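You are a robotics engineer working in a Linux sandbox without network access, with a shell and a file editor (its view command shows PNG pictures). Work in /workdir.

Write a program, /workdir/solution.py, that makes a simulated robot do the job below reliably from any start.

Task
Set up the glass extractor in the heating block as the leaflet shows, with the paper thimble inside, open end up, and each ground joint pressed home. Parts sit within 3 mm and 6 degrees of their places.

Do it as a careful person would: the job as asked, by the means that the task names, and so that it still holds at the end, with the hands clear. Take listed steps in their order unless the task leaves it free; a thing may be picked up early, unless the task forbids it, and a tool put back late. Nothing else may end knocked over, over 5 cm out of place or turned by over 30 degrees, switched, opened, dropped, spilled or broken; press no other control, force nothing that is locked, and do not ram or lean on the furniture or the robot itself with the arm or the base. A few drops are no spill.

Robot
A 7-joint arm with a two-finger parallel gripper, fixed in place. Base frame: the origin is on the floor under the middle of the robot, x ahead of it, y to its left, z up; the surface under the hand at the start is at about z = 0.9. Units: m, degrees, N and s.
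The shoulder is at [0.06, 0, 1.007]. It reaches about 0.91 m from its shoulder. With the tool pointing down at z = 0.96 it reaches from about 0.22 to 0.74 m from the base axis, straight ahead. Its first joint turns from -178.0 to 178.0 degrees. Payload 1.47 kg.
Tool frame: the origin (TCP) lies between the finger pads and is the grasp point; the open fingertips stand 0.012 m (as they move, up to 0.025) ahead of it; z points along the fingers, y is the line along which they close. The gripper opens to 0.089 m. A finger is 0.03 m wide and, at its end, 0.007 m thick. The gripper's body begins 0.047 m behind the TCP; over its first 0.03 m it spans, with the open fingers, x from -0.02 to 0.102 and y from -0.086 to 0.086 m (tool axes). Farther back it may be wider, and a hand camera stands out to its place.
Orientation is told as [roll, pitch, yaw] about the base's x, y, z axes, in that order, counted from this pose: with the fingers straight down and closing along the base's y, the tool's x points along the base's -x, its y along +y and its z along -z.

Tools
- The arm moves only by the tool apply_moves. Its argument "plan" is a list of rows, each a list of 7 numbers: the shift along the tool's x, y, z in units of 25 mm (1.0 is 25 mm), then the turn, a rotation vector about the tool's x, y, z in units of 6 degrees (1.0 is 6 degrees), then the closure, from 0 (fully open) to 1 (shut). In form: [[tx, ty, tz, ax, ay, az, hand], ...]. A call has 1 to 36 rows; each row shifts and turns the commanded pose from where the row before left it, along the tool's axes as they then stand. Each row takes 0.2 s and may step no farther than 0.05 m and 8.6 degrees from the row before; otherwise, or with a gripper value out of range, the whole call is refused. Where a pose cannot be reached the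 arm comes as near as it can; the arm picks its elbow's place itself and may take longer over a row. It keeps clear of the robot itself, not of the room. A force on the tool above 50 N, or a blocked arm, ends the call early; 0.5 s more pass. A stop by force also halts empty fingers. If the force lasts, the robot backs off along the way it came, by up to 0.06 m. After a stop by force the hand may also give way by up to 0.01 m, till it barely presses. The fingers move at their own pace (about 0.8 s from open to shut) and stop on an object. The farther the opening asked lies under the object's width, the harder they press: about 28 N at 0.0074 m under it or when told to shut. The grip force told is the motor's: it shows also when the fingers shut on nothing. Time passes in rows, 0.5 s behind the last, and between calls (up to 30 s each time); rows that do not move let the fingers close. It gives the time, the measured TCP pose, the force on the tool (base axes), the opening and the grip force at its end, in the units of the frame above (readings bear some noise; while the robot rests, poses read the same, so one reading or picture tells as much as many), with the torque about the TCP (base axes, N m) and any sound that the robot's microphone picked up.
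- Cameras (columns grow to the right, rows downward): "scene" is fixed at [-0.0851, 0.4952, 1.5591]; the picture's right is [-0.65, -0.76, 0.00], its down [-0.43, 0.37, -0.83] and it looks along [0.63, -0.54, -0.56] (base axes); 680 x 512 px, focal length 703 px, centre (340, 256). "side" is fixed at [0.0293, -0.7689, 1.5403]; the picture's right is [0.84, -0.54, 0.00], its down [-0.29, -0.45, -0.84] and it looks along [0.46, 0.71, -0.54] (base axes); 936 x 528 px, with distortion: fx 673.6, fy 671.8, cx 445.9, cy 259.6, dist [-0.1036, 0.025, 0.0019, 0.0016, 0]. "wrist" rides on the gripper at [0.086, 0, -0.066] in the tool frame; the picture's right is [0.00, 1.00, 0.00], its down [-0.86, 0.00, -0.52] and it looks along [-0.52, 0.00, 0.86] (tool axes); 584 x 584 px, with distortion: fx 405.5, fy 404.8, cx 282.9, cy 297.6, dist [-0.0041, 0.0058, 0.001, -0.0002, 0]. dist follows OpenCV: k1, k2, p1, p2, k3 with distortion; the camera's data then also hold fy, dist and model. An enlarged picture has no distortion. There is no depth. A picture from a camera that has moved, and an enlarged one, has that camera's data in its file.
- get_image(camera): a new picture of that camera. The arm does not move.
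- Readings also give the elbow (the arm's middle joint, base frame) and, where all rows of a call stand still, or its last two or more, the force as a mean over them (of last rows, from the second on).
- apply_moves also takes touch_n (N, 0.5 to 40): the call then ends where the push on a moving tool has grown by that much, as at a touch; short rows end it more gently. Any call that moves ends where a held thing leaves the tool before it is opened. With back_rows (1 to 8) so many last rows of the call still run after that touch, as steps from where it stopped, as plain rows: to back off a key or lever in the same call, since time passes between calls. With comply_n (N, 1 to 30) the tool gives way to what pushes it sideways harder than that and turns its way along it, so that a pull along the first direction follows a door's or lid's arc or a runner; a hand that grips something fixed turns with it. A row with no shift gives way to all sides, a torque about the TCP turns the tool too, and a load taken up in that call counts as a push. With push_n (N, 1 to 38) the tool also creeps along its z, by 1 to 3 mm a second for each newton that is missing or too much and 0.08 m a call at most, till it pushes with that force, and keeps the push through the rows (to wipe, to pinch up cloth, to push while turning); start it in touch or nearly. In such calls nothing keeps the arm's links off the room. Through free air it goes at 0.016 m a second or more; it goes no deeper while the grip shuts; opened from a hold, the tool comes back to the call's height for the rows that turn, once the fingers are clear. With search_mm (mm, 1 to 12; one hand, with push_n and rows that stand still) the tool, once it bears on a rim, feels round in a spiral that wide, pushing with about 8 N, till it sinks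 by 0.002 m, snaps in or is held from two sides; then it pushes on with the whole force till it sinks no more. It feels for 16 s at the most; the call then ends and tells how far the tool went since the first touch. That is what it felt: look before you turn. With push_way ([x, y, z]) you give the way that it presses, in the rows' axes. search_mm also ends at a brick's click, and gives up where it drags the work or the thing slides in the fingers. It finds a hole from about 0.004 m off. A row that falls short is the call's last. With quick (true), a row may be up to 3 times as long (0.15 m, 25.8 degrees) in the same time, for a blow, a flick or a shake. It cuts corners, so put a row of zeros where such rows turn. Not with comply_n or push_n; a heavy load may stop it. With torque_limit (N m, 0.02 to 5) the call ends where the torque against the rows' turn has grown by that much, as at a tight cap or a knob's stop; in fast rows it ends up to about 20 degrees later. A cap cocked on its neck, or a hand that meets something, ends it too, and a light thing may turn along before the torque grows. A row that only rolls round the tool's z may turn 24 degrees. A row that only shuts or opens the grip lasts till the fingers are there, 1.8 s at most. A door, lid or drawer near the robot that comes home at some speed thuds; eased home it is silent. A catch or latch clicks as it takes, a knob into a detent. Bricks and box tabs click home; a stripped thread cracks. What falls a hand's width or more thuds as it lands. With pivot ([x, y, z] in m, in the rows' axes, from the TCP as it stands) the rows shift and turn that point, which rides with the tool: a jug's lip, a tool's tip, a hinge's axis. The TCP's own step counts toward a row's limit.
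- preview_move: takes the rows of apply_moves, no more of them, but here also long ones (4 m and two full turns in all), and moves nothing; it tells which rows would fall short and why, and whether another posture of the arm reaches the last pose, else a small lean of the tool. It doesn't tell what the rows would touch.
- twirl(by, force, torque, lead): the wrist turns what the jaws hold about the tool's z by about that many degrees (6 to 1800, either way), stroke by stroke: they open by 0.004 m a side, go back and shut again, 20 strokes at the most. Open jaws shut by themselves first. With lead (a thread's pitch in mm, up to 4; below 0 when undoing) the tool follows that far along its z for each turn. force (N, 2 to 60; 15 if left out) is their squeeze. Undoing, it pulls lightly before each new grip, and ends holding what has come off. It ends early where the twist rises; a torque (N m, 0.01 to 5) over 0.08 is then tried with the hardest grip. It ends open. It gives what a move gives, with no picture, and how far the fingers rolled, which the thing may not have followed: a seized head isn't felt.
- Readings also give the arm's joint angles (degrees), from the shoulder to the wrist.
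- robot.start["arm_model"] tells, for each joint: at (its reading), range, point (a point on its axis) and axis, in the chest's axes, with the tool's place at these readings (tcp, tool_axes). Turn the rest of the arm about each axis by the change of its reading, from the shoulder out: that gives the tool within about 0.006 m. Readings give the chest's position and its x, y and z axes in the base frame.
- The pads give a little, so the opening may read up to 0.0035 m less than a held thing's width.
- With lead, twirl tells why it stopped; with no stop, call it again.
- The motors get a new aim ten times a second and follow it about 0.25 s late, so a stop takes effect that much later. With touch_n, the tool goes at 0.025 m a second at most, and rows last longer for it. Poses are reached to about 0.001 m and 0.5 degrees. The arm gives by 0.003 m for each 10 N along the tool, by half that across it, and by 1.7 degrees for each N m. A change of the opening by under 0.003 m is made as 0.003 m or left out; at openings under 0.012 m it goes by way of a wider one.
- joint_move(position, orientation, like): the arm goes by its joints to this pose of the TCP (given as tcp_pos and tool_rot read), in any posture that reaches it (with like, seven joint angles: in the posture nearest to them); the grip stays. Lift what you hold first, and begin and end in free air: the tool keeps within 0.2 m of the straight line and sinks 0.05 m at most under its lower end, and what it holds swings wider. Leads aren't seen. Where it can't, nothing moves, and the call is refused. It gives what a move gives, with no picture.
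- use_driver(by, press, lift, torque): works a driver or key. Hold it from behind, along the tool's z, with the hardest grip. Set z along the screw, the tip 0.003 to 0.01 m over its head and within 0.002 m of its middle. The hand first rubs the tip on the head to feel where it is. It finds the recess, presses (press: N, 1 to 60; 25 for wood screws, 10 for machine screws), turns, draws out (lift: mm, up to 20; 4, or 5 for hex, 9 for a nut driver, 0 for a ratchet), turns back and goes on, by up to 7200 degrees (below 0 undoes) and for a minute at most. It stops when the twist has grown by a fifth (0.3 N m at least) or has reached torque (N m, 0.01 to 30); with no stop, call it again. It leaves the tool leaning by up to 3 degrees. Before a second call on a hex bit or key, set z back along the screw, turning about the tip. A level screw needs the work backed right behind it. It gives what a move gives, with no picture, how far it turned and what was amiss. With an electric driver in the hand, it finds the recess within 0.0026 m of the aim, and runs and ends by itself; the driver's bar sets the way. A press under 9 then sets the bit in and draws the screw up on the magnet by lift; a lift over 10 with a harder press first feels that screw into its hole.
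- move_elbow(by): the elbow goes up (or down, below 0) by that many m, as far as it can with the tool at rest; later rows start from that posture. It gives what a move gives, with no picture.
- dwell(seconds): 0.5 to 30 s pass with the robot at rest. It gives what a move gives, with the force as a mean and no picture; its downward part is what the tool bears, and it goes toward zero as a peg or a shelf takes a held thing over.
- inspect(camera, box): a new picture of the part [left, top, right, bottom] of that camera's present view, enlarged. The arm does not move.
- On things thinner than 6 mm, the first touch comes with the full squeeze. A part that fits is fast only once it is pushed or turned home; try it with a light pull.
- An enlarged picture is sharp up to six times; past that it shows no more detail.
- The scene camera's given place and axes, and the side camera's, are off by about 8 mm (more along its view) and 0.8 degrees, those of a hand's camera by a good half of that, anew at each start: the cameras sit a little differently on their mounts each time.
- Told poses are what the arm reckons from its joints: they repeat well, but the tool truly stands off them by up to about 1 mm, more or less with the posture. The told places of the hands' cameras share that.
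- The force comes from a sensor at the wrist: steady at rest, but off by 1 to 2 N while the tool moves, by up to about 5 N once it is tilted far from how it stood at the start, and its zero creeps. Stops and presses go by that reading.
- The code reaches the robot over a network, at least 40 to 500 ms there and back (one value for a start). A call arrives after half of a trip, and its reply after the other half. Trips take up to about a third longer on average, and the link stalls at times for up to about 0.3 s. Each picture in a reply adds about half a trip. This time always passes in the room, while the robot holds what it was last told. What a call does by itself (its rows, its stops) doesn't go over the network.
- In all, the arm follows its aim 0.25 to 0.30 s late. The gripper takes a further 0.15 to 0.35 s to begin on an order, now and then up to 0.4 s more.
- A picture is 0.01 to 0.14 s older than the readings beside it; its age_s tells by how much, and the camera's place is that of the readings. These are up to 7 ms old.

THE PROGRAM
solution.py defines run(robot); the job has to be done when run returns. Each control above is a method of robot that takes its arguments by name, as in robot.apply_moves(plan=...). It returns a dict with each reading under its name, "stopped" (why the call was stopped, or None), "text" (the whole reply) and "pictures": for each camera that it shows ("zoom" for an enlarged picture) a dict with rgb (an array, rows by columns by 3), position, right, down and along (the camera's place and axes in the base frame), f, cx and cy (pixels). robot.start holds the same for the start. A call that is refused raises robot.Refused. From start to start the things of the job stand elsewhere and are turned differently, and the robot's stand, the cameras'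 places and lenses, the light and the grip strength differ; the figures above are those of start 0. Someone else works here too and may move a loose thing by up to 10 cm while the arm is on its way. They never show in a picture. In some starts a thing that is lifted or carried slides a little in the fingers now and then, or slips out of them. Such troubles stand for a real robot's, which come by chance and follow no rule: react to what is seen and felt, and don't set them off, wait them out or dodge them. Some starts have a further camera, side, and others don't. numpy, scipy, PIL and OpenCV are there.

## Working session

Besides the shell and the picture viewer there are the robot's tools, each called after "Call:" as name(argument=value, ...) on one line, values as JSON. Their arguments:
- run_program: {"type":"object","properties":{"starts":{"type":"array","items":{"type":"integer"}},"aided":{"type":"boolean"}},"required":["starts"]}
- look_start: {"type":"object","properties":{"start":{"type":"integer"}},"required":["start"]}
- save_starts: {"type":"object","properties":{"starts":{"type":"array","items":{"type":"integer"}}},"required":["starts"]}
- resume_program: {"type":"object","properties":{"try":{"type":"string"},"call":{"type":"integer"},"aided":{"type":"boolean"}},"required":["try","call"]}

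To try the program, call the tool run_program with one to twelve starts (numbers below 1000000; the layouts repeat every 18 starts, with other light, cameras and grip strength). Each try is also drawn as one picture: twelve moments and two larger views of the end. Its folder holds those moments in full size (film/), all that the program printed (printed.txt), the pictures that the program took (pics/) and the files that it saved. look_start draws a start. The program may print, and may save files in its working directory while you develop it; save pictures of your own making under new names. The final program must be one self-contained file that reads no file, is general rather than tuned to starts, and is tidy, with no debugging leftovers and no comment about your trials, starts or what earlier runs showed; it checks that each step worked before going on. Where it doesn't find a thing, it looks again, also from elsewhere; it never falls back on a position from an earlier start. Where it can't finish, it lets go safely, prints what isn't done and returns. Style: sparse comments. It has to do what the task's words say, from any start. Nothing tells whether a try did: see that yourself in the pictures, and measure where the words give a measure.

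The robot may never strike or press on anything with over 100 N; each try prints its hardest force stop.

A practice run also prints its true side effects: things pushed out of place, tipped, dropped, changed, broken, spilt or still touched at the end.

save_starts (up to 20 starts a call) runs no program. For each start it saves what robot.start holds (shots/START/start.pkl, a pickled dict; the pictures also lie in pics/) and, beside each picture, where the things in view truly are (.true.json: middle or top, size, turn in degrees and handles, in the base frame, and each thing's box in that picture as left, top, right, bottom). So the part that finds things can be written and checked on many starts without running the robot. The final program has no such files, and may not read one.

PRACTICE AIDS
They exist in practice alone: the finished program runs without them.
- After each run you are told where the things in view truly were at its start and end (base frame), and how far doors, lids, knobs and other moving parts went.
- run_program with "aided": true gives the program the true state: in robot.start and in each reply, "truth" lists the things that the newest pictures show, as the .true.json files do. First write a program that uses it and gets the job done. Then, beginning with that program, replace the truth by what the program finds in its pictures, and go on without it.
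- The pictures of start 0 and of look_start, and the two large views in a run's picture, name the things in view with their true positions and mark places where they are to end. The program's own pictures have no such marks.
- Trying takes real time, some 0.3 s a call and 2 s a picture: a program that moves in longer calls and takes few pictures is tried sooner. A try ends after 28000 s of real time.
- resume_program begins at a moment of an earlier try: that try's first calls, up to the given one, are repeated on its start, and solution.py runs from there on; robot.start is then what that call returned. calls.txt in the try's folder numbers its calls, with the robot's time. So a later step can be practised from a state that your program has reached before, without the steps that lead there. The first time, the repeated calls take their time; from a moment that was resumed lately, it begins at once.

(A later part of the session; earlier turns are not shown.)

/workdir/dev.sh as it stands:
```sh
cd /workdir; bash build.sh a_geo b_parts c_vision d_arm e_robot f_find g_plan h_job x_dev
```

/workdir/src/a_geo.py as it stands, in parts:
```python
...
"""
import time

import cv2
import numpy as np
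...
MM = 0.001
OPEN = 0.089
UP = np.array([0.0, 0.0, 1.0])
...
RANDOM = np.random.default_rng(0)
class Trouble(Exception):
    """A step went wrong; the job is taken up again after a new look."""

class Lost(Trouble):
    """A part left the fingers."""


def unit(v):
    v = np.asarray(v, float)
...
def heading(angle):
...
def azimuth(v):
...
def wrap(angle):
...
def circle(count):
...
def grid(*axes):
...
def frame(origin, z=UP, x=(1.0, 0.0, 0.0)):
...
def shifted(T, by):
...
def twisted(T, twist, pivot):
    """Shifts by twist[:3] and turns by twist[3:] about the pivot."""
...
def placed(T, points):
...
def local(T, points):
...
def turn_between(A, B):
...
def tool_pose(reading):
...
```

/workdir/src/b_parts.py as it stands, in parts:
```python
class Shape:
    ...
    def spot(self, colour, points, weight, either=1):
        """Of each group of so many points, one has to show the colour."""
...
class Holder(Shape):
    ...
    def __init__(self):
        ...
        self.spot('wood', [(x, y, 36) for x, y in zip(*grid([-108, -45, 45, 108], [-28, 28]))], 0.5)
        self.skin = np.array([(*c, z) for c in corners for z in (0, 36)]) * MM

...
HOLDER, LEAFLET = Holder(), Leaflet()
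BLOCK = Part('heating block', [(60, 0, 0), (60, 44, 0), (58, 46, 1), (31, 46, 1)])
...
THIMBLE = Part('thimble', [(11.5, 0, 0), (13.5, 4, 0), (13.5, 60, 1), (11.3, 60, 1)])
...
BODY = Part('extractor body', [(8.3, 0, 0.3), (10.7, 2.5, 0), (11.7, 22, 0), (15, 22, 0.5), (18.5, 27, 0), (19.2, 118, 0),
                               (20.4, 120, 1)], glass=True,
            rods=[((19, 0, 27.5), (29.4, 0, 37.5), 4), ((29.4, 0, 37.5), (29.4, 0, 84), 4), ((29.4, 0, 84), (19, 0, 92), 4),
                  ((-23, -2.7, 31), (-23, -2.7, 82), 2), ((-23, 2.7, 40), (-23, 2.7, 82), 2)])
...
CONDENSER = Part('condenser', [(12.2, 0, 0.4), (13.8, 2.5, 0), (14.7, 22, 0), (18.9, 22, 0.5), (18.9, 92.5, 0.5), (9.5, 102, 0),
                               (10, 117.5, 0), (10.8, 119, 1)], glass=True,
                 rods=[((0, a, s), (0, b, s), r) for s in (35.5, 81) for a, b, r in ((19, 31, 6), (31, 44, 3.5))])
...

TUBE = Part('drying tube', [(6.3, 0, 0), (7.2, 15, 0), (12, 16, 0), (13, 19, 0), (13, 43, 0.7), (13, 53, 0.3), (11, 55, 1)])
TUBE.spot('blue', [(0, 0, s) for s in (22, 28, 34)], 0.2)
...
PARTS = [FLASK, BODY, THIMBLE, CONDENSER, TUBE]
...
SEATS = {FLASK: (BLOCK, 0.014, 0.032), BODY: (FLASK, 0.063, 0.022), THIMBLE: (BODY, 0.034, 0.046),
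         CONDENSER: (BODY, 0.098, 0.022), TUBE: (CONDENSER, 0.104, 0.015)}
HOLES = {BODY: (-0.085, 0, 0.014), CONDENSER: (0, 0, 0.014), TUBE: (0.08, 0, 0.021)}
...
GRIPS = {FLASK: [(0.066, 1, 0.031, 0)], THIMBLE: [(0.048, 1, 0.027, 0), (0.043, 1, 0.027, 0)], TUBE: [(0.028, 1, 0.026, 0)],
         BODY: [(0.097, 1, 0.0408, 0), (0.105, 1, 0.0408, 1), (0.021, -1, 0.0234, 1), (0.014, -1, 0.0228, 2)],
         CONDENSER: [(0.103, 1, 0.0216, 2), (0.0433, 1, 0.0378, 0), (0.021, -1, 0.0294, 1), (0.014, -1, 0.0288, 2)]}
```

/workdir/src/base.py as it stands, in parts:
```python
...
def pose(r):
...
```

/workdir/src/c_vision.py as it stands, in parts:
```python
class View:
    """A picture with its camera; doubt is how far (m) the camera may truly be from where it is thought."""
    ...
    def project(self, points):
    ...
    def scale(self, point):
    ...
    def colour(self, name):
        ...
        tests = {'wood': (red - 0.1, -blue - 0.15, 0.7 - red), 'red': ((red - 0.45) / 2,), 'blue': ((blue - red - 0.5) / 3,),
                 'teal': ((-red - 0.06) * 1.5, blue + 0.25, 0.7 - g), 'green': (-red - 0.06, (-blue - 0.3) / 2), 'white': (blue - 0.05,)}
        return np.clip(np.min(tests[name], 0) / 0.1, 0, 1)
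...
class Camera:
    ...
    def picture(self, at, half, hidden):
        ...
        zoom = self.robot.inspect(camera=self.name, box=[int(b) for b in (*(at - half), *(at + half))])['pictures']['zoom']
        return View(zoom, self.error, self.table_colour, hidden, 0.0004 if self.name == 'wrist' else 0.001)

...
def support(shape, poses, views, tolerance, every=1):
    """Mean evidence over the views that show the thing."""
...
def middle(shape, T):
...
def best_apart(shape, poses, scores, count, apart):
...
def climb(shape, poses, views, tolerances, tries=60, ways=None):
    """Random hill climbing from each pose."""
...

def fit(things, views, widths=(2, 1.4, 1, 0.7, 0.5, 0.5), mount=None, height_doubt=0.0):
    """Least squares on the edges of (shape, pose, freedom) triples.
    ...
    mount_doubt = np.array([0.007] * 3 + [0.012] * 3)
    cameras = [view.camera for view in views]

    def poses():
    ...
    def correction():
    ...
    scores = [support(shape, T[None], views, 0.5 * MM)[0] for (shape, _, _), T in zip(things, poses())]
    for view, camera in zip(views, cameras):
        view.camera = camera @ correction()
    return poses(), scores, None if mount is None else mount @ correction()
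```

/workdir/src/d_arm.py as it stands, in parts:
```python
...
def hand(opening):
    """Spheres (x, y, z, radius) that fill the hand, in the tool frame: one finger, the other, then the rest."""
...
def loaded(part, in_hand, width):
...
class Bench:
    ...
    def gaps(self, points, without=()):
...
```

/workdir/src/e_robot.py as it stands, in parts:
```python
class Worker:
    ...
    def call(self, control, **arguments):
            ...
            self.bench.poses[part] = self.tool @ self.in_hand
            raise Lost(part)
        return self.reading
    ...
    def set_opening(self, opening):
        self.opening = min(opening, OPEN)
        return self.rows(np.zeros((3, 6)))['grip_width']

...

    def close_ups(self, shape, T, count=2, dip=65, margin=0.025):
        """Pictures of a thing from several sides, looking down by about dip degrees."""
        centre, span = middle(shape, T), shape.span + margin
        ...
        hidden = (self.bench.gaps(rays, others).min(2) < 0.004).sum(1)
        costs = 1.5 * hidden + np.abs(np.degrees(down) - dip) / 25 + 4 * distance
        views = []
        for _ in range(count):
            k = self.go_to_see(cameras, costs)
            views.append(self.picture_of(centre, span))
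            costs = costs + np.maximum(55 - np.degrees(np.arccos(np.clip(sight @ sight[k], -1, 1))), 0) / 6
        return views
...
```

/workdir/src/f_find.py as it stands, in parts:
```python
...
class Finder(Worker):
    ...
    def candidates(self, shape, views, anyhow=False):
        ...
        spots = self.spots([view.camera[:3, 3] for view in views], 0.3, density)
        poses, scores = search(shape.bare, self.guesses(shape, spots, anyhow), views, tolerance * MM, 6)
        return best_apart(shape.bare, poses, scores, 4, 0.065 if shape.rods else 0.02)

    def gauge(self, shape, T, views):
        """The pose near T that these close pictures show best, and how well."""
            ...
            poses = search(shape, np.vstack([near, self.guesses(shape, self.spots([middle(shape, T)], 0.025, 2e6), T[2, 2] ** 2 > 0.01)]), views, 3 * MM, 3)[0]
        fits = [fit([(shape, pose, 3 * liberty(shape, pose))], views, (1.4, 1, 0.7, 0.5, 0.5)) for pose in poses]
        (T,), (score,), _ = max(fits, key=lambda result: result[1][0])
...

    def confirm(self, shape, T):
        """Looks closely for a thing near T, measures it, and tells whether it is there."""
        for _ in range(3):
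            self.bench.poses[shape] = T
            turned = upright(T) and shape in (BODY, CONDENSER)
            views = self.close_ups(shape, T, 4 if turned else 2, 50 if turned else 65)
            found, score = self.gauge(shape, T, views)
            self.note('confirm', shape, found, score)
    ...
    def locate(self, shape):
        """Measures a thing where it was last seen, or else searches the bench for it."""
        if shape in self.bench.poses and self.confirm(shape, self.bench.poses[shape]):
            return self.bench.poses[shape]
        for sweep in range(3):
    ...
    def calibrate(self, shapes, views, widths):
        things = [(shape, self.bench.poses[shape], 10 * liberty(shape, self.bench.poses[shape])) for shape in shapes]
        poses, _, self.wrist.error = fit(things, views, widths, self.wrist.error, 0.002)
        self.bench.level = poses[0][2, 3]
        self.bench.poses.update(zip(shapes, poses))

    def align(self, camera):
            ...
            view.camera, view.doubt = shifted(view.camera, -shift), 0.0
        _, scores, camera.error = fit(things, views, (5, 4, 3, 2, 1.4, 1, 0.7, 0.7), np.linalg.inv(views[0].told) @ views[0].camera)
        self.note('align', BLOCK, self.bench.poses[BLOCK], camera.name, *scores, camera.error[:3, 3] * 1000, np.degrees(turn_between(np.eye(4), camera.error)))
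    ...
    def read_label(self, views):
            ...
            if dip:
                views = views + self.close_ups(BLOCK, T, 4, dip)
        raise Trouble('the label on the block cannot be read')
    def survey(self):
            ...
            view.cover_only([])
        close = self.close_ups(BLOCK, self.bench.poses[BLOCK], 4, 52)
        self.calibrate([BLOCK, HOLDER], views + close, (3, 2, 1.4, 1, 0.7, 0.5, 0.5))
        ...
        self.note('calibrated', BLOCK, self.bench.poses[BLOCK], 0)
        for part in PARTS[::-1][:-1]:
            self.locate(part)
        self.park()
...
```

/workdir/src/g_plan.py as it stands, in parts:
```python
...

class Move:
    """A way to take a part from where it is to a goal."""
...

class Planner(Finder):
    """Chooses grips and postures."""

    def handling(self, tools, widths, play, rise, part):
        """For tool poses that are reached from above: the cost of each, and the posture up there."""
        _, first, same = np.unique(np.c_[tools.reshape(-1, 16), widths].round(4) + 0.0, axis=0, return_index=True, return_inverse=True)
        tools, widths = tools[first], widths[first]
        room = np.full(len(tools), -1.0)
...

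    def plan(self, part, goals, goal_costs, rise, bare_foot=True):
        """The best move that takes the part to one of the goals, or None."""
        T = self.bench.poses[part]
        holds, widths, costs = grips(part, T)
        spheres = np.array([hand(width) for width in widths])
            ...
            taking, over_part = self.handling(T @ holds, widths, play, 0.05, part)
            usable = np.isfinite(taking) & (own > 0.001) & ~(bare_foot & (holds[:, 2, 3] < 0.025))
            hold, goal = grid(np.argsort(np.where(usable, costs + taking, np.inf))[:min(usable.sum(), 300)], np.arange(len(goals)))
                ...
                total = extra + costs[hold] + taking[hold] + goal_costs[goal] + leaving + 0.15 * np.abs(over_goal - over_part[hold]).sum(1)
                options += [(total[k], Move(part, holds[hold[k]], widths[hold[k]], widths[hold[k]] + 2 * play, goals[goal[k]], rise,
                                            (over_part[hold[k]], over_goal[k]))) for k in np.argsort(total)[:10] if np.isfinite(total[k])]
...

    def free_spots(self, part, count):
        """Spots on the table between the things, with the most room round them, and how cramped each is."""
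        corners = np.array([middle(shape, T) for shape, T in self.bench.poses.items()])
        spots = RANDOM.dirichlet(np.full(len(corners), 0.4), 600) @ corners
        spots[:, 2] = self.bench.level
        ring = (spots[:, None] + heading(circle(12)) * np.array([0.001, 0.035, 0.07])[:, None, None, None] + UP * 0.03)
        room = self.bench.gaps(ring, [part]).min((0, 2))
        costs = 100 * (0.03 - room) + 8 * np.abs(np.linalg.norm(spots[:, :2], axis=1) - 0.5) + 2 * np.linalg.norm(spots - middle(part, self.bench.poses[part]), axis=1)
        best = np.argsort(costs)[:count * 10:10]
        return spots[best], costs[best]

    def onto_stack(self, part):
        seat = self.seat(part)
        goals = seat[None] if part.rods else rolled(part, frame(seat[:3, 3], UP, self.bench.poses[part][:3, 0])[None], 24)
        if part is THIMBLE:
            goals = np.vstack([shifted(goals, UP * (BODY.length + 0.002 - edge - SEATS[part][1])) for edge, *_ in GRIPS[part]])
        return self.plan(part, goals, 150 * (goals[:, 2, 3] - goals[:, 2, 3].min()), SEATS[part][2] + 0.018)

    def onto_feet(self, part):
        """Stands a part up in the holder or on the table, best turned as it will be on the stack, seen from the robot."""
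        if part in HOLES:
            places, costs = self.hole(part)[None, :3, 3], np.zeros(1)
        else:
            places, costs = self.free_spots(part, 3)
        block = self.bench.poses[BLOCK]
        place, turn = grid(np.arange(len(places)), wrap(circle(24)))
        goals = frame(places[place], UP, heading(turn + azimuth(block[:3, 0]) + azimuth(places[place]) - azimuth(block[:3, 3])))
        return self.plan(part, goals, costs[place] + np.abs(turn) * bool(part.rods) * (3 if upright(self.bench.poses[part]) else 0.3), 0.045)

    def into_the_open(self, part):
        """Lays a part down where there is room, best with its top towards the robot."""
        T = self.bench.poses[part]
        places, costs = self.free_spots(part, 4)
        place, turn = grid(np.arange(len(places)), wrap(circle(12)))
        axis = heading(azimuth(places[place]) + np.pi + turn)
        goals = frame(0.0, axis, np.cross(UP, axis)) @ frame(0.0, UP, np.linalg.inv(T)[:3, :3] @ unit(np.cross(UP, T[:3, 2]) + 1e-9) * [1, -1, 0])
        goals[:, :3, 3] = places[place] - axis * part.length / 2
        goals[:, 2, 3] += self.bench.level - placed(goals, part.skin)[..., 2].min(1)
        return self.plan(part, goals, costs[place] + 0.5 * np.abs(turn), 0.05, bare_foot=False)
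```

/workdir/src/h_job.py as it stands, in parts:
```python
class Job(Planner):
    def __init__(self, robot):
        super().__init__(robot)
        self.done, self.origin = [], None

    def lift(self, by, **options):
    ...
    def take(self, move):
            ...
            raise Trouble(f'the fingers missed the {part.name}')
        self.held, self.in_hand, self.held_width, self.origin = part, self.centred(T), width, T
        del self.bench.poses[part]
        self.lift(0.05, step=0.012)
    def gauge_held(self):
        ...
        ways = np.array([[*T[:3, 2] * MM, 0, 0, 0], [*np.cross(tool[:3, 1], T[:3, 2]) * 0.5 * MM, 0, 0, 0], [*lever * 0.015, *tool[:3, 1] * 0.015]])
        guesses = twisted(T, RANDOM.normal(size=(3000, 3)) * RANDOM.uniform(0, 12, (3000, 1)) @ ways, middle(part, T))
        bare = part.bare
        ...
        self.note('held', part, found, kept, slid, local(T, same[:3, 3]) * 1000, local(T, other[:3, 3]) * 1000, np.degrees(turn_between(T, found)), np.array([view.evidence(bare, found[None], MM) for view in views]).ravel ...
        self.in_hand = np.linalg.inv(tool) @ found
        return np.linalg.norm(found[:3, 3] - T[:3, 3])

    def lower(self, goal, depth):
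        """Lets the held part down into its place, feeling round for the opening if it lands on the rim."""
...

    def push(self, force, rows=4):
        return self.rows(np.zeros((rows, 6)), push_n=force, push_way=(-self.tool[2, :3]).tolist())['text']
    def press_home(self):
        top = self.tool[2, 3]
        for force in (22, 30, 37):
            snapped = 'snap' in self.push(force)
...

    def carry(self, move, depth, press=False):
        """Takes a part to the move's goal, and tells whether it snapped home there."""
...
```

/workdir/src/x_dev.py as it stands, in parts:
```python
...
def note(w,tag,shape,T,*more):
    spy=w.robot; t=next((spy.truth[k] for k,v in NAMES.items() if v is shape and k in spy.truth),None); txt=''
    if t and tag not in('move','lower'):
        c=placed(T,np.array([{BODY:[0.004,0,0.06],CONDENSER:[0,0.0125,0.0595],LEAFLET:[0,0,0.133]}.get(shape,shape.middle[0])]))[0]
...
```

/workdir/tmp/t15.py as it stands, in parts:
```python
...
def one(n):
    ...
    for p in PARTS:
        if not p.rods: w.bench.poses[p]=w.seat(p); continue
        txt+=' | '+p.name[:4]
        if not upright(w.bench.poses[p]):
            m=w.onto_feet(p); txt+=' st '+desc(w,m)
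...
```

View /workdir/tmp/a.png

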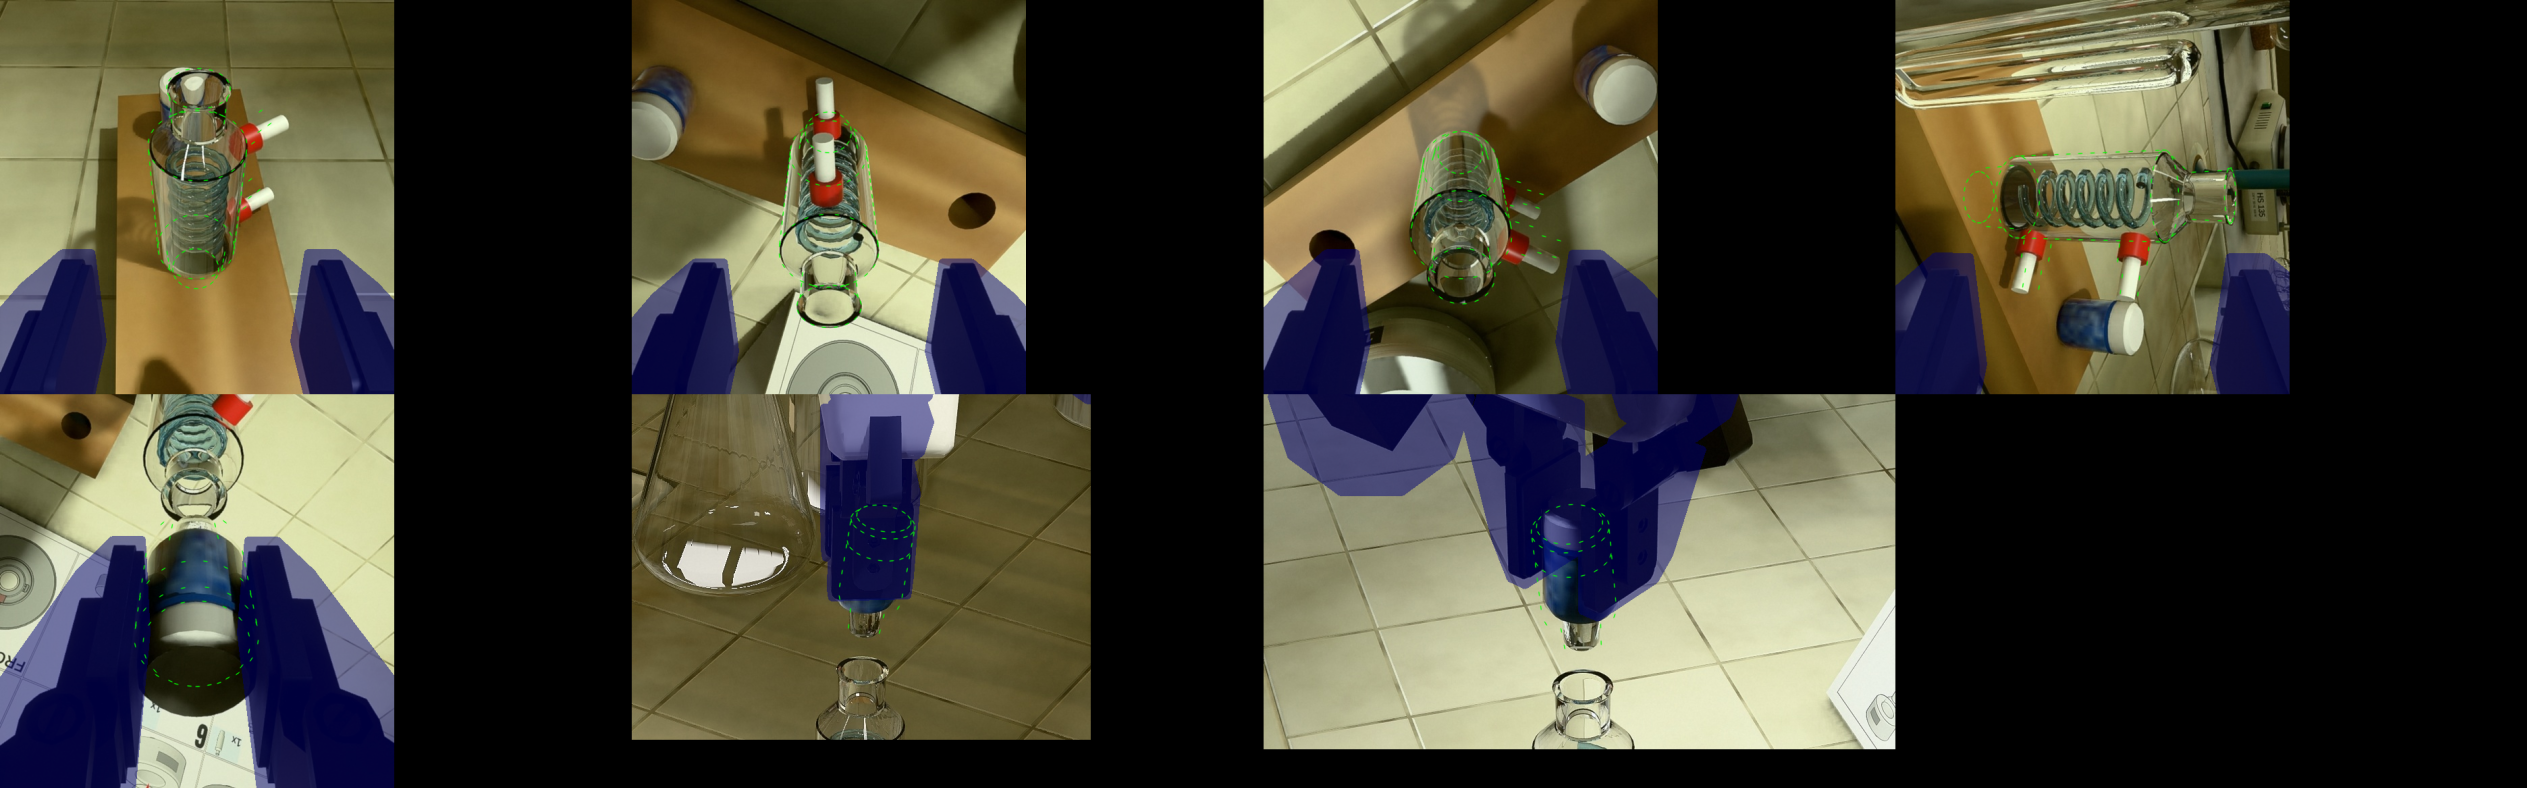

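```bash
cd /workdir; cat > tmp/t18.py <<'EOF'
exec(open('tmp/common.py').read())
w,L,N=loadrun('019_start1'); s,T,n,M=at(w,N,49); ims=[]
def crop(v,items,c,r,size=480):
    a=v.project(c); h=r*v.scale(c); k=size/2/h
    p=dict(rgb=cv2.warpAffine(v.rgb,np.array([[k,0,size/2-k*a[0]],[0,k,size/2-k*a[1]]]),(size,size),flags=cv2.INTER_CUBIC),position=v.camera[:3,3],along=v.camera[:3,2],right=v.camera[:3,0],f=v.f*k,cx=size/2+k*(v.centre[0]-a[0])+.5,cy=size/2+k*(v.centre[1]-a[1])+.5)
    return draw(View(p),items)
for l in (L[n-1],L[77]): ims.append(crop(mkview(l,M),[(s,T)],middle(s,T),0.038))
s,T,n,M=at(w,N,52); l=L[n-3]; T=tool_pose(l[1])@w.in_hand
for l in L[n-3:n:2]: ims.append(crop(mkview(l,M),[(s,T)],middle(s,T),0.045 if l[0]!='wrist' else 0.038))
mont(ims,4,'tmp/a.png',0.85)
for run,idx in (('019_start1',(26,31,43,48)),('018',(24,29))):
  w,L,N=loadrun(run)
  for i in idx:
    s,T,n,M=at(w,N,i); vs=[mkview(l,M) for l in L[n-4:n]]; ty=[t for k,t in L[n-1][3].items() if NAMES.get(k) is s][0]['yaw']
    d=np.arange(-180,180); P=frame(T[:3,3],T[:3,2],heading(np.radians(ty+d))); out=s.name[:4]
    for tol in (2,1,0.5):
        S=support(s,P,vs,tol*MM); far=np.abs(d-d[S.argmax()])>6
        out+=' | %d %.3f (%d %.3f)'%(d[S.argmax()],S.max(),d[far][S[far].argmax()],S[far].max())
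    print(out)
EOF
python3 tmp/t18.py; sed -n '/^def crop/,/return draw/p' tmp/t18.py >> tmp/common.py
```

```text
extr | -2 0.553 (8 0.544) | -2 0.600 (5 0.586) | -2 0.616 (5 0.600)
extr | -4 0.530 (6 0.528) | 0 0.568 (7 0.561) | -1 0.586 (6 0.577)
cond | 7 0.775 (-5 0.775) | 11 0.811 (-5 0.802) | 11 0.816 (-5 0.793)
cond | 2 0.887 (9 0.857) | 2 0.920 (12 0.891) | 2 0.900 (12 0.871)
extr | -3 0.550 (4 0.541) | -3 0.598 (4 0.587) | -3 0.609 (4 0.595)
extr | 5 0.532 (-4 0.531) | 5 0.575 (-2 0.570) | 1 0.589 (19 0.574)
```

View /workdir/tmp/a.png

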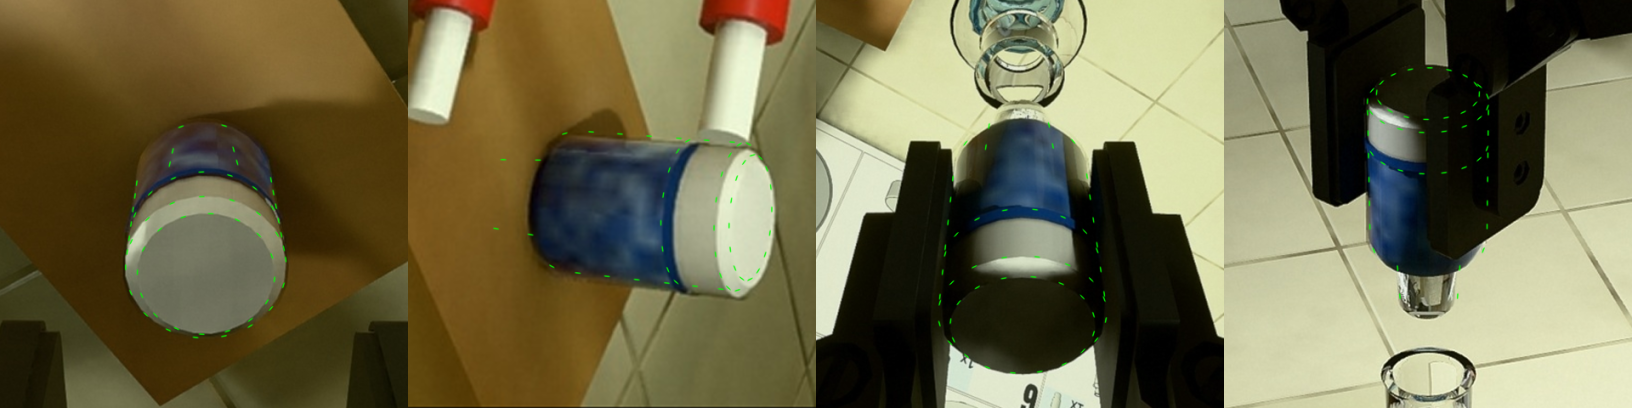

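```bash
cd /workdir; python3 - <<'EOF'
def sub(f,a,b):
    s=open(f).read(); assert a in s,(f,a); open(f,'w').write(s.replace(a,b))
sub('src/a_geo.py',"import time\n","import copy\nimport time\n")
sub('src/b_parts.py',"[(6.3, 0, 0), (7.2, 15, 0), (12, 16, 0), (13, 19, 0), (13, 43, 0.7)","[(5, 0, 0.7), (6.3, 1.5, 0), (7.2, 15, 0), (12, 16, 0.3), (13, 19, 0), (13, 43, 0.7)")
sub('src/b_parts.py',"        self.skin = np.array([(*c, z)","        self.spot('dark', [(x + side, 0, 36) for x in (-85, 0) for side in (-6, 6)], 0.4)\n        self.skin = np.array([(*c, z)")
sub('src/c_vision.py',"'white': (blue - 0.05,)}","'white': (blue - 0.05,),\n                 'dark': ((np.percentile(r, 50) - r - 0.9) / 3,)}")
sub('src/c_vision.py',"    cameras = [view.camera for view in views]\n","    cameras, views = [view.camera for view in views], [copy.copy(view) for view in views]\n")
sub('src/c_vision.py','''    for view, camera in zip(views, cameras):
        view.camera = camera @ correction()
    return poses(), scores, None if mount is None else mount @ correction()
''','''    return Fit(poses(), scores, views, None if mount is None else mount @ correction())
''')
sub('src/c_vision.py',"def fit(","Fit = namedtuple('Fit', 'poses scores views mount')\n\n\ndef fit(")
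sub('src/a_geo.py',"import time\n","import time\nfrom collections import namedtuple\n")
sub('src/c_vision.py',"0.0004 if self.name == 'wrist' else 0.001","0.0006 if self.name == 'wrist' else 0.001")
s=open('src/f_find.py').read()
a=s.index("        fits = [fit("); b=s.index("    def confirm")
s=s[:a]+'''        best = max((fit([(shape, pose, 3 * liberty(shape, pose))], views, (1.4, 1, 0.7, 0.5, 0.5)) for pose in poses), key=lambda f: f.scores)
        return best.poses[0], best.scores[0]

'''+s[b:]
s=s.replace('''        poses, _, self.wrist.error = fit(things, views, widths, self.wrist.error, 0.002)
        self.bench.level = poses[0][2, 3]
        self.bench.poses.update(zip(shapes, poses))
''','''        found = fit(things, views, widths, self.wrist.error, 0.002)
        self.wrist.error, self.bench.level = found.mount, found.poses[0][2, 3]
        self.bench.poses.update(zip(shapes, found.poses))
        for view in views:
            view.camera = view.told @ found.mount
''')
s=s.replace("_, scores, camera.error = fit(things, views, (5,","_, scores, _, camera.error = fit(things, views, (5,")
s=s.replace("views = self.close_ups(shape, T, 4 if turned else 2, 50 if turned else 65)","views = self.close_ups(shape, T, (52, 52, 52, 88) if turned else (65, 65))")
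s=s.replace("self.close_ups(BLOCK, T, 4, dip)","self.close_ups(BLOCK, T, [dip] * 4)").replace("self.bench.poses[BLOCK], 4, 52)","self.bench.poses[BLOCK], [52] * 4)")
s=s.replace('''        poses, scores = search(shape.bare, self.guesses(shape, spots, anyhow), views, tolerance * MM, 6)
''','''        poses, scores = search(shape.bare, self.guesses(shape, spots, anyhow), views, tolerance * MM, 6)
        if shape is HOLDER:
            poses, scores = climb(shape, rolled(shape, poses, 2), views, np.array([4, 3, 2]) * MM)
''')
open('src/f_find.py','w').write(s)
sub('src/e_robot.py',"count=2, dip=65, margin=0.025):","dips, margin=0.025):")
sub('src/e_robot.py',"looking down by about dip degrees.","looking down by about so many degrees.")
sub('src/e_robot.py',"costs = 1.5 * hidden + np.abs(np.degrees(down) - dip) / 25 + 4 * distance","costs = 1.5 * hidden + 4 * distance")
sub('src/e_robot.py','''        for _ in range(count):
            k = self.go_to_see(cameras, costs)
''','''        for dip in dips:
            k = self.go_to_see(cameras, costs + np.abs(np.degrees(down) - dip) / 20)
''')
sub('src/e_robot.py',"np.maximum(55 - np.degrees(np.arccos(np.clip(sight @ sight[k], -1, 1))), 0) / 6","np.maximum(55 - np.degrees(np.arccos(np.clip(sight @ sight[k], -1, 1))), 0) ** 2 / 400")
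s=open('src/h_job.py').read()
a=s.index("        guesses = twisted(T, RANDOM"); b=s.index("        self.in_hand = np.linalg.inv(tool) @ found")
s=s[:a]+'''        amounts = RANDOM.normal(size=(3000, 3)) * RANDOM.uniform(0, 12, (3000, 1))
        guesses, bare = twisted(T, amounts @ ways, middle(part, T)), part.bare
        guesses = best_apart(bare, guesses, support(bare, guesses, views, 1.5 * MM) - 0.003 * np.linalg.norm(amounts, axis=1), 8, 2 * MM)[0]
        guesses, scores = climb(bare, guesses, views, np.array([1, 0.7, 0.5]) * MM, ways=ways)
        same, other = (fit([(bare, pose, ways)], views, (1, 0.7, 0.5, 0.5)) for pose in (T, guesses[scores.argmax()]))
        found = (other if other.scores[0] > 1.25 * same.scores[0] + 0.05 else same).poses[0]
        self.note('held', part, found, same.scores[0], other.scores[0], local(T, same.poses[0][:3, 3]) * 1000, local(T, other.poses[0][:3, 3]) * 1000, np.degrees(turn_between(T, found)))
'''+s[b:]
open('src/h_job.py','w').write(s)
EOF
bash dev.sh; python3 -c "import solution"
cat > tmp/t19.py <<'EOF'
exec(open('tmp/common.py').read())
def one(n):
    st,L,tr=load(n); L=pickle.load(open(f"data/z{n}.pkl","rb"))[1]; vs=[mkview(l) for l in L]; r=R(); r.start=st; w=Job(r); out='%d'%n
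    w.bench.poses[BLOCK]=true_pose(tr[BLOCK]); P,S=w.candidates(HOLDER,vs); T=true_pose(tr[HOLDER])
    S2=support(HOLDER,rolled(HOLDER,P[:1],2),vs,2*MM)
    return out+' %s %.0f'%(S2,np.degrees(wrap(azimuth(P[0,:3,0])-azimuth(T[:3,0]))))
print(pmap(one,[2,3,4,5,6,10,13,15,17]))
EOF
python3 tmp/t19.py
```

```text
['2 [0.92 0.67] 0', '3 [0.95 0.75] 1', '4 [0.9  0.65] -0', '5 [1.01 0.73] -0', '6 [0.93 0.6 ] 0', '10 [0.69 0.36] 0', '13 [0.78 0.46] -1', '15 [0.97 0.74] -1', '17 [0.97 0.78] -1']
```

```bash
cd /workdir; python3 - <<'EOF'
def sub(f,a,b):
    s=open(f).read(); assert a in s,(f,a); open(f,'w').write(s.replace(a,b))
s=open('src/g_plan.py').read()
a=s.index("    def free_spots")
s=s[:a]+'''    def free_spots(self, part, count):
        """Spots on the table between the things, with the most room round them, and how cramped each is."""
        corners = np.array([middle(shape, T) for shape, T in self.bench.poses.items()] + [self.origin[:3, 3]] + self.vacated)
        spots = RANDOM.dirichlet(np.full(len(corners), 0.3), 1000) @ corners
        spots[:, 2] = self.bench.level
        ring = spots[:, None] + heading(circle(12)) * np.array([0.001, 0.035, 0.07])[:, None, None, None] + UP * 0.03
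        costs = 100 * (0.03 - self.bench.gaps(ring, [part]).min((0, 2))) + 10 * np.abs(np.linalg.norm(spots[:, :2], axis=1) - 0.5)
        spots, costs = best_apart(BLOCK, frame(spots), -costs, count, 0.05)
        return spots[:, :3, 3], -costs

    def seats(self, part):
        seat = self.seat(part)
        goals = seat[None] if part.rods else rolled(part, frame(seat[:3, 3], UP, self.bench.poses[part][:3, 0])[None], 24)
        if part is THIMBLE:
            goals = np.vstack([shifted(goals, UP * (BODY.length + 0.002 - edge - SEATS[part][1])) for edge, *_ in GRIPS[part]])
        return Places(goals, 150 * (goals[:, 2, 3] - goals[:, 2, 3].min()), 0.02 if part is THIMBLE else SEATS[part][2], SEATS[part][2] + 0.018)

    def stands(self, part, keenness=0.3):
        """Upright places in the holder or on the table, best turned as on the stack when seen from the robot."""
        spots, costs = (self.hole(part)[None, :3, 3], np.zeros(1)) if part in HOLES else self.free_spots(part, 3)
        block = self.bench.poses[BLOCK]
        spot, turn = grid(np.arange(len(spots)), wrap(circle(24)))
        goals = frame(spots[spot], UP, heading(turn + azimuth(block[:3, 0]) + azimuth(spots[spot]) - azimuth(block[:3, 3])))
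        return Places(goals, costs[spot] + np.abs(turn) * bool(part.rods) * keenness, 0.022 * (part in HOLES), 0.045)

    def beds(self, part, across):
        """Places to lie with room round them, best with the top towards the robot; across is the part's way to keep level."""
        spots, costs = self.free_spots(part, 5)
        spot, turn = grid(np.arange(len(spots)), wrap(circle(12)))
        axis = heading(azimuth(spots[spot]) + np.pi + turn)
        goals = frame(0.0, axis, np.cross(UP, axis)) @ frame(0.0, UP, across * [1, -1, 0] + 1e-9)
        goals[:, :3, 3] = spots[spot] - axis * part.length / 2
        goals[:, 2, 3] += self.bench.level - placed(goals, part.skin)[..., 2].min(1)
        return Places(goals, costs[spot] + 0.5 * np.abs(turn), 0.0, 0.05)

    def next_move(self, part):
        """Onto the stack if that can be done, else onto its feet, else into the open."""
        T = self.origin = self.bench.poses[part]
        return (upright(T) and self.plan(part, self.seats(part), final=True)
                or self.plan(part, self.stands(part, 3 if upright(T) else 0.3))
                or self.plan(part, self.beds(part, np.cross(UP, T[:3, 2]) @ T[:3, :3])))
'''
a=s.index("class Move"); b=s.index("class Planner")
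s=s[:a]+'''# Poses to put a part in, with their costs, how deep it dips in there, and from how high it is let down.
Places = namedtuple('Places', 'goals costs depth rise')
Move = namedtuple('Move', 'part grip width opening goal depth rise over_part over_goal final cost')


'''+s[b:]
s=s.replace('''    """Chooses grips and postures."""
''','''    """Chooses grips and postures."""

    def __init__(self, robot):
        super().__init__(robot)
        self.origin, self.vacated = None, []
''')
s=s.replace('''    def plan(self, part, goals, goal_costs, rise, bare_foot=True):
        """The best move that takes the part to one of the goals, or None."""
        T = self.bench.poses[part]
''','''    def plan(self, part, places, final=False):
        """The best move that takes the part to one of these places, or None."""
        T, (goals, goal_costs, depth, rise) = self.bench.poses[part], places
''')
s=s.replace(" & ~(bare_foot & (holds[:, 2, 3] < 0.025))"," & ~(upright(goals[0]) & (holds[:, 2, 3] < 0.025))")
a=s.index("                options += ["); b=s.index("    def free_spots")
s=s[:a]+'''                options += [Move(part, holds[h], widths[h], widths[h] + 2 * play, goals[goal[k]], depth, rise, over_part[h], over_goal[k], final, total[k])
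                            for k in np.argsort(total)[:10] for h in [hold[k]] if np.isfinite(total[k])]
        others = Bench(self.arm, self.bench.level, {shape: pose for shape, pose in self.bench.poses.items() if shape is not part})
        for move in sorted(options, key=lambda move: move.cost):
            in_hand = np.linalg.inv(move.grip)
            if others.route(move.over_part, move.over_goal, loaded(part, in_hand, move.width), in_hand[:3, 2]) is not None:
                return move
        return None

'''+s[b:]
open('src/g_plan.py','w').write(s)

s=open('src/h_job.py').read()
s=s.replace("        self.done, self.origin = [], None\n","        self.done, self.pressed = [], set()\n")
s=s.replace("self.held, self.in_hand, self.held_width, self.origin = part, self.centred(T), width, T\n","self.held, self.in_hand, self.held_width = part, self.centred(T), width\n        self.vacated.append(middle(part, T))\n")
a=s.index("    def lower(self"); b=s.index("    def push(self")
s=s[:a]+'''    def aim(self, goal):
        """Brings the held part, wherever it now lies in the fingers, to this pose."""
        for _ in range(3):
            if self.gauge_held() < 0.002:
                return
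            tool = goal @ np.linalg.inv(self.in_hand)
            if self.bench.room(np.array([tool, shifted(tool, -UP * 0.02)]), hand(self.held_width)).min() < 0 or not self.slide(tool):
                raise Trouble(f'the {self.held.name} has slid too far in the fingers')

    def lower(self, goal, depth, rise, aloft=False):
        """Lets the held part down into its place, feeling round for the opening if it lands on the rim."""
        offsets = np.vstack([np.zeros((2, 3)), 0.002 * heading(circle(5)), 0.0042 * heading(circle(9))])
        for count, offset in enumerate(offsets if depth else offsets[:1]):
            if count in (0, 1, 7):
                self.slide(shifted(goal, UP * rise) @ np.linalg.inv(self.in_hand))
                self.aim(shifted(goal, UP * rise))
            tool = shifted(goal, offset) @ np.linalg.inv(self.in_hand)
            self.slide(shifted(tool, UP * (depth + 0.012)))
            self.slide(shifted(tool, -UP * 0.008 * (not aloft)), step=0.004, touch_n=4)
            proud = self.tool[2, 3] - tool[2, 3]
            self.note('lower', self.held, self.tool @ self.in_hand, proud * 1000, offset * 1000)
            if not (aloft or self.reading['stopped']):
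                break
            if proud < (0.4 * depth if depth else 0.02):
                return
            self.lift(0.008)
        self.slide(shifted(goal, UP * rise) @ np.linalg.inv(self.in_hand))
        raise Trouble(f'the {self.held.name} does not go into its place')

'''+s[b:]
s=s.replace("for force in (22, 30, 37):","for force in (22, 30, 34, 38):")
a=s.index("    def carry(self")
s=s[:a]+'''    def carry(self, move):
        self.note('move', move.part, move.goal, move)
        self.take(move)
        if not self.travel(shifted(move.goal @ move.grip, UP * move.rise), move.over_goal):
            raise Trouble(f'there is no way to carry the {move.part.name}')
        self.lower(move.goal, move.depth, move.rise, aloft=move.final and move.part is THIMBLE)
        if move.final and move.part in HOLES and self.press_home():
            self.pressed.add(move.part)
        self.release(move.opening, move.rise)
        self.bench.poses[move.part] = self.seat(move.part) if move.final else move.goal

    def set_down(self):
        """Puts the held part wherever it is safe."""
        part, grip, width = self.held, np.linalg.inv(self.in_hand), np.full(999, self.held_width)
        choices = [self.beds(part, side * grip[:3, 1]) for side in (1, -1)]
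        for places in choices + [self.stands(part)] if part in HOLES else [self.stands(part)] + choices:
            costs, postures = self.handling(places.goals @ grip, width[:len(places.goals)], 0.004, places.rise, part)
            for k in np.argsort(costs + places.costs)[:4]:
                if np.isfinite(costs[k]) and self.travel(shifted(places.goals[k] @ grip, UP * places.rise), postures[k]):
                    self.lower(places.goals[k], places.depth, places.rise)
                    return self.release(self.held_width + 0.008, places.rise)
        raise Trouble(f'there is no place to put the {part.name}')

    def let_go(self):
        """Frees the hand after something went wrong."""
        for _ in range(2):
            try:
                if self.held:
                    self.set_down()
            except Trouble as trouble:
                self.note('trouble', BLOCK, np.eye(4), str(trouble))
        if self.held:
            self.held, part = None, self.held
            self.lift(self.bench.level - placed(self.tool @ self.in_hand, part.skin)[:, 2].min(), touch_n=4)
            self.bench.poses[part] = self.tool @ self.in_hand
            self.set_opening(self.held_width + 0.012)
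        if self.bench.room(self.tool[None], hand(OPEN))[0] < 0.04:
            self.lift(0.06, touch_n=10)

    def seated(self, part):
        T, seat = self.bench.poses[part], self.seat(part)
        return upright(T) and np.linalg.norm(T[:3, 3] - seat[:3, 3]) < (0.008 if part is THIMBLE else 0.004)

    def install(self, part):
        for _ in range(6):
            self.locate(part)
            if self.seated(part) and (part in self.pressed or part not in HOLES):
                return
            move = self.next_move(part)
            if not move:
                raise Trouble(f'the {part.name} cannot be gripped where it is')
            self.carry(move)
        raise Trouble(f'the {part.name} does not get to its place')

    def work(self):
        self.survey()
        for attempt in range(6):
            try:
                if attempt:
                    self.let_go()
                    self.locate(BLOCK)
                    self.locate(HOLDER)
                for part in PARTS:
                    if part is not THIMBLE or CONDENSER not in self.pressed:
                        self.install(part)
                return
            except Trouble as trouble:
                self.note('trouble', BLOCK, np.eye(4), str(trouble))
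        raise Trouble('gave up')


def run(robot):
    Job(robot).work()
'''
open('src/h_job.py','w').write(s)
sub('src/e_robot.py',"raise Lost(part)","raise Trouble(f'the {part.name} slipped out of the fingers')")
sub('src/a_geo.py','''class Lost(Trouble):
    """A part left the fingers."""


''','')
sub('src/f_find.py','''                self.bench.poses[shape] = T
                return True''','''                self.bench.poses[shape] = T
                if shape is BLOCK:
                    self.read_label(views)
                return True''')
sub('src/f_find.py',"        for part in PARTS[::-1][:-1]:\n            self.locate(part)","        for shape in (HOLDER, BODY, CONDENSER, THIMBLE, TUBE):\n            self.locate(shape)")
sub('src/f_find.py','''        """Measures a thing where it was last seen, or else searches the bench for it."""
''','''        """Measures a thing where it was last seen, or else searches the bench for it."""
        self.set_opening(OPEN)
''')
sub('src/e_robot.py','''        self.opening = min(opening, OPEN)
        return self.rows(np.zeros((3, 6)))['grip_width']''','''        if opening != self.opening:
            self.opening = opening
            self.rows(np.zeros((3, 6)))
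        return self.reading['grip_width']''')
sub('src/x_dev.py',"if t and tag not in('move','lower'):","if t and tag not in('move','lower','trouble'):")
sub('tmp/t15.py','''        if not upright(w.bench.poses[p]):''','''        for k in range(5):
            m=w.next_move(p); txt+=' '+('' if not m else 'F ' if m.final else 'st ' if upright(m.goal) else 'lay ')+desc(w,m)
            if not m or m.final: break
            w.vacated.append(middle(p,w.bench.poses[p])); w.bench.poses[p]=m.goal
        w.bench.poses[p]=w.seat(p); continue
        if 0:''')
sub('tmp/t15.py',"if not p.rods: w.bench.poses[p]=w.seat(p); continue","if not p.rods: w.vacated.append(middle(p,w.bench.poses[p])); w.bench.poses[p]=w.seat(p); continue")
EOF
bash dev.sh; python3 -c "import solution";  python3 tmp/t15.py 3 6 14 17
```

```text
 3 | extr lay a135^ w23 c10.4 tight st a75v w40 c2.7 F a15v w40 c1.6 | cond st a60v w37 c3.2 F a15^ w21 c2.0 7s
 6 | extr lay a60v w23 c7.4 st a75v w40 c2.6 F a0v w40 c1.5 | cond st a90^ w21 c5.2 F a0v w21 c1.8 9s
17 | extr st a75v w40 c3.5 F a15^ w40 c1.8 | cond lay a90v w37 c2.7 st a75v w21 c5.3 F a60v w21 c2.2 8s
14 | extr st a60^ w40 c5.4 F a0v w40 c1.3 | cond lay a90v w29 c6.0 st a90v w21 c6.0 F a0v w21 c1.8 10s
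```

```bash
cd /workdir; cat > sm.py <<'EOF'
import sys,glob,re
for d in sorted(glob.glob('/workdir/runs/%s*'%sys.argv[1]),key=lambda d:int(d.split('start')[1])):
    out=[]
    for l in open(d+'/log.txt'):
        l=re.sub(r' +',' ',l.rstrip()).replace('[ ','[').replace(' ]',']').replace(' tilt 0.0/0','')
        f=l.split()
        if len(f)<5: continue
        tag,name=f[3],f[4]; e=re.search(r'e\[(.*?)\]',l); e=[float(x) for x in e[1].split()] if e else [0]; big=max(map(abs,e))
        dy=re.search(r'dyaw (\S+)',l); dy=float(dy[1]) if dy else 0; lie=re.search(r'tilt (\S+)/',l); lie=lie and float(lie[1])>20
        short=f[0]+' '+' '.join(f[3:])
        if l.startswith(' #'):
            if re.search('heard: (?!snap)|left the|like off|stopped|above',l): out.append(l[:220])
        elif tag=='survey':
            if big>26 or name=='holder' and abs(dy)>5: out.append(short)
        elif tag=='confirm':
            if big>(5 if lie or name=='thimble' else 2.5) or not lie and abs(dy)>2.5 or float(f[-1])<0.3: out.append(short)
        elif tag=='hover':
            if float(f[-1])<0.25: out.append(short)
        elif tag=='held':
            if big>3.2: out.append(short)
        elif tag=='lower':
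            if abs(float(f[5]))>2.5: out.append(short.split(' [')[0])
        elif tag=='align':
            sc=[float(x) for x in re.search(r'(scene|side) (\S+) (\S+)',l).groups()[1:]]
            if min(sc)<0.45: out.append(short)
        elif tag=='move':
            if name in('body','condenser') and '0.914' in l or 'tight' in l or re.search(r'0\.9[0-4]\d* *\]',l) and name!='flask': out.append(f[0]+' mv '+name[:4]+' '+l.split(name)[1].split(' to')[0].strip())
        elif tag=='calibrated':
            if big>2 or abs(dy)>1.5: out.append(short)
        elif tag=='candidate': out.append(f[0]+' cand %.0f %s'%(big,f[-1]))
        else: out.append(short[:200] if l[0].isdigit() else l[:200])
    print('==',d.split('/')[-1],' | '.join(out)[:int(sys.argv[2]) if len(sys.argv)>2 else 1300])
EOF
```

```text
(no output)
```

Call:
run_program(starts=[0,2,3,6], aided=true)

```text
start 0: the program ran to its end; ended at 1839 s after 1132 calls; force stops 0; side effects: none; picture: runs/020_start0/film.png
truly, at the start (base frame, m): heating block middle [0.53, -0.064, 0.923], turned -91.0 degrees; extraction flask middle [0.454, 0.128, 0.942], turned 47.0 degrees; paper thimble middle [0.341, 0.145, 0.93], turned -100.0 degrees; extractor body middle [0.625, -0.334, 0.918], turned 114.0 degrees; coil condenser middle [0.404, -0.078, 0.915], turned 15.0 degrees; drying tube middle [0.521, -0.375, 0.948], turned -101.0 degrees; glassware holder middle [0.536, -0.297, 0.918], turned -101.0 degrees; leaflet middle [0.733, 0.06, 1.033], turned -90.0 degrees
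truly, at the end (base frame, m): heating block middle [0.53, -0.064, 0.923], turned -91.0 degrees; extraction flask middle [0.531, -0.064, 0.956], turned 15.0 degrees; paper thimble middle [0.532, -0.065, 1.041], turned -129.0 degrees; extractor body middle [0.531, -0.067, 1.037], turned -92.0 degrees; coil condenser middle [0.404, -0.078, 0.915], turned 15.0 degrees; drying tube middle [0.521, -0.375, 0.948], turned -101.0 degrees; balance plug middle [0.721, 0.56, 0.968], turned 90.0 degrees
truly, parts that move: jet pump knob turns from 0 (shut) to 180 (open) degrees: 0 at the start, 0 to 0 on the way, 0 at the end
solution.py:1346: UserWarning: Gimbal lock detected. Setting third angle to zero since it is not possible to uniquely determine all angles.
  self.carry(move)
EXC Trouble('gave up')

start 2: the program ran to its end; ended at 1934 s after 1179 calls; force stops 0; side effects: none; picture: runs/020_start2/film.png
truly, at the start (base frame, m): heating block middle [0.469, -0.04, 0.923], turned -84.0 degrees; extraction flask middle [0.552, 0.178, 0.942], turned 158.0 degrees; paper thimble middle [0.609, 0.048, 0.93], turned 4.0 degrees; extractor body middle [0.681, -0.066, 0.918], turned 8.0 degrees; coil condenser middle [0.69, -0.261, 0.915], turned -14.0 degrees; drying tube middle [0.595, -0.239, 0.948], turned -90.0 degrees; glassware holder middle [0.595, -0.159, 0.918], turned -90.0 degrees
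truly, at the end (base frame, m): heating block middle [0.469, -0.04, 0.923], turned -84.0 degrees; extraction flask middle [0.468, -0.041, 0.956], turned 129.0 degrees; paper thimble middle [0.468, -0.041, 1.041], turned -12.0 degrees; extractor body middle [0.469, -0.044, 1.037], turned -83.0 degrees; coil condenser middle [0.69, -0.261, 0.915], turned -14.0 degrees; drying tube middle [0.595, -0.239, 0.948], turned -90.0 degrees; glassware holder middle [0.595, -0.159, 0.918], turned -90.0 degrees; filter flask middle [0.842, -0.601, 1.02], turned 90.0 degrees; spring clamp middle [0.864, -0.561, 1.173], turned 90.0 degrees; filter head middle [0.835, -0.601, 1.143], turned 90.0 degrees; jet pump knob middle [1.024, -0.401, 1.184], turned to 0.0 degrees (shut 0.0, open 180.0)
truly, parts that move: jet pump knob turns from 0 (shut) to 180 (open) degrees: 0 at the start, 0 to 0 on the way, 0 at the end
EXC Trouble('gave up')

start 3: the program did not end by itself; ended at 552 s after 370 calls; force stops 0; side effects: none; picture: runs/020_start3/film.png
truly, at the start (base frame, m): heating block middle [0.372, -0.404, 0.923], turned -107.0 degrees; extraction flask middle [0.46, -0.251, 0.942], turned 115.0 degrees; paper thimble middle [0.563, -0.326, 0.93], turned 175.0 degrees; extractor body middle [0.114, -0.769, 0.918], turned -58.0 degrees; coil condenser middle [-0.015, -0.675, 0.915], turned -74.0 degrees; drying tube middle [0.072, -0.691, 0.948], turned -155.0 degrees
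truly, at the end (base frame, m): heating block middle [0.372, -0.404, 0.923], turned -107.0 degrees; extraction flask middle [0.372, -0.404, 0.956], turned 100.0 degrees; paper thimble middle [0.372, -0.405, 1.041], turned 161.0 degrees; extractor body middle [0.371, -0.408, 1.037], turned -106.0 degrees; coil condenser middle [-0.015, -0.675, 0.915], turned -74.0 degrees; drying tube middle [0.072, -0.691, 0.948], turned -155.0 degrees
truly, parts that move: jet pump knob turns from 0 (shut) to 180 (open) degrees: 0 at the start, 0 to 0 on the way, 0 at the end

start 6: the program ran to its end; ended at 576 s after 375 calls; force stops 0; side effects: none; picture: runs/020_start6/film.png
truly, at the start (base frame, m): heating block middle [0.497, 0.102, 0.923], turned 101.0 degrees; extraction flask middle [0.429, 0.259, 0.942], turned -133.0 degrees; paper thimble middle [0.369, 0.138, 0.93], turned 6.0 degrees; extractor body middle [0.397, -0.286, 0.918], turned 133.0 degrees; coil condenser middle [0.307, -0.262, 0.923], turned -5.0 degrees; drying tube middle [0.371, -0.211, 0.948], turned -82.0 degrees; leaflet middle [0.725, 0.237, 1.033], turned -95.0 degrees
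truly, at the end (base frame, m): heating block middle [0.497, 0.102, 0.923], turned 101.0 degrees; extraction flask middle [0.498, 0.102, 0.956], turned -148.0 degrees; paper thimble middle [0.498, 0.102, 1.041], turned -8.0 degrees; extractor body middle [0.497, 0.106, 1.037], turned 102.0 degrees; coil condenser middle [0.485, 0.1, 1.135], turned 102.0 degrees; drying tube middle [0.498, 0.102, 1.207], turned -37.0 degrees; leaflet middle [0.725, 0.237, 1.033], turned -95.0 degrees; glassware holder middle [0.361, -0.132, 0.918], turned -82.0 degrees
solution.py:1346: UserWarning: Gimbal lock detected. Setting third angle to zero since it is not possible to uniquely determine all angles.
  self.carry(move)
```

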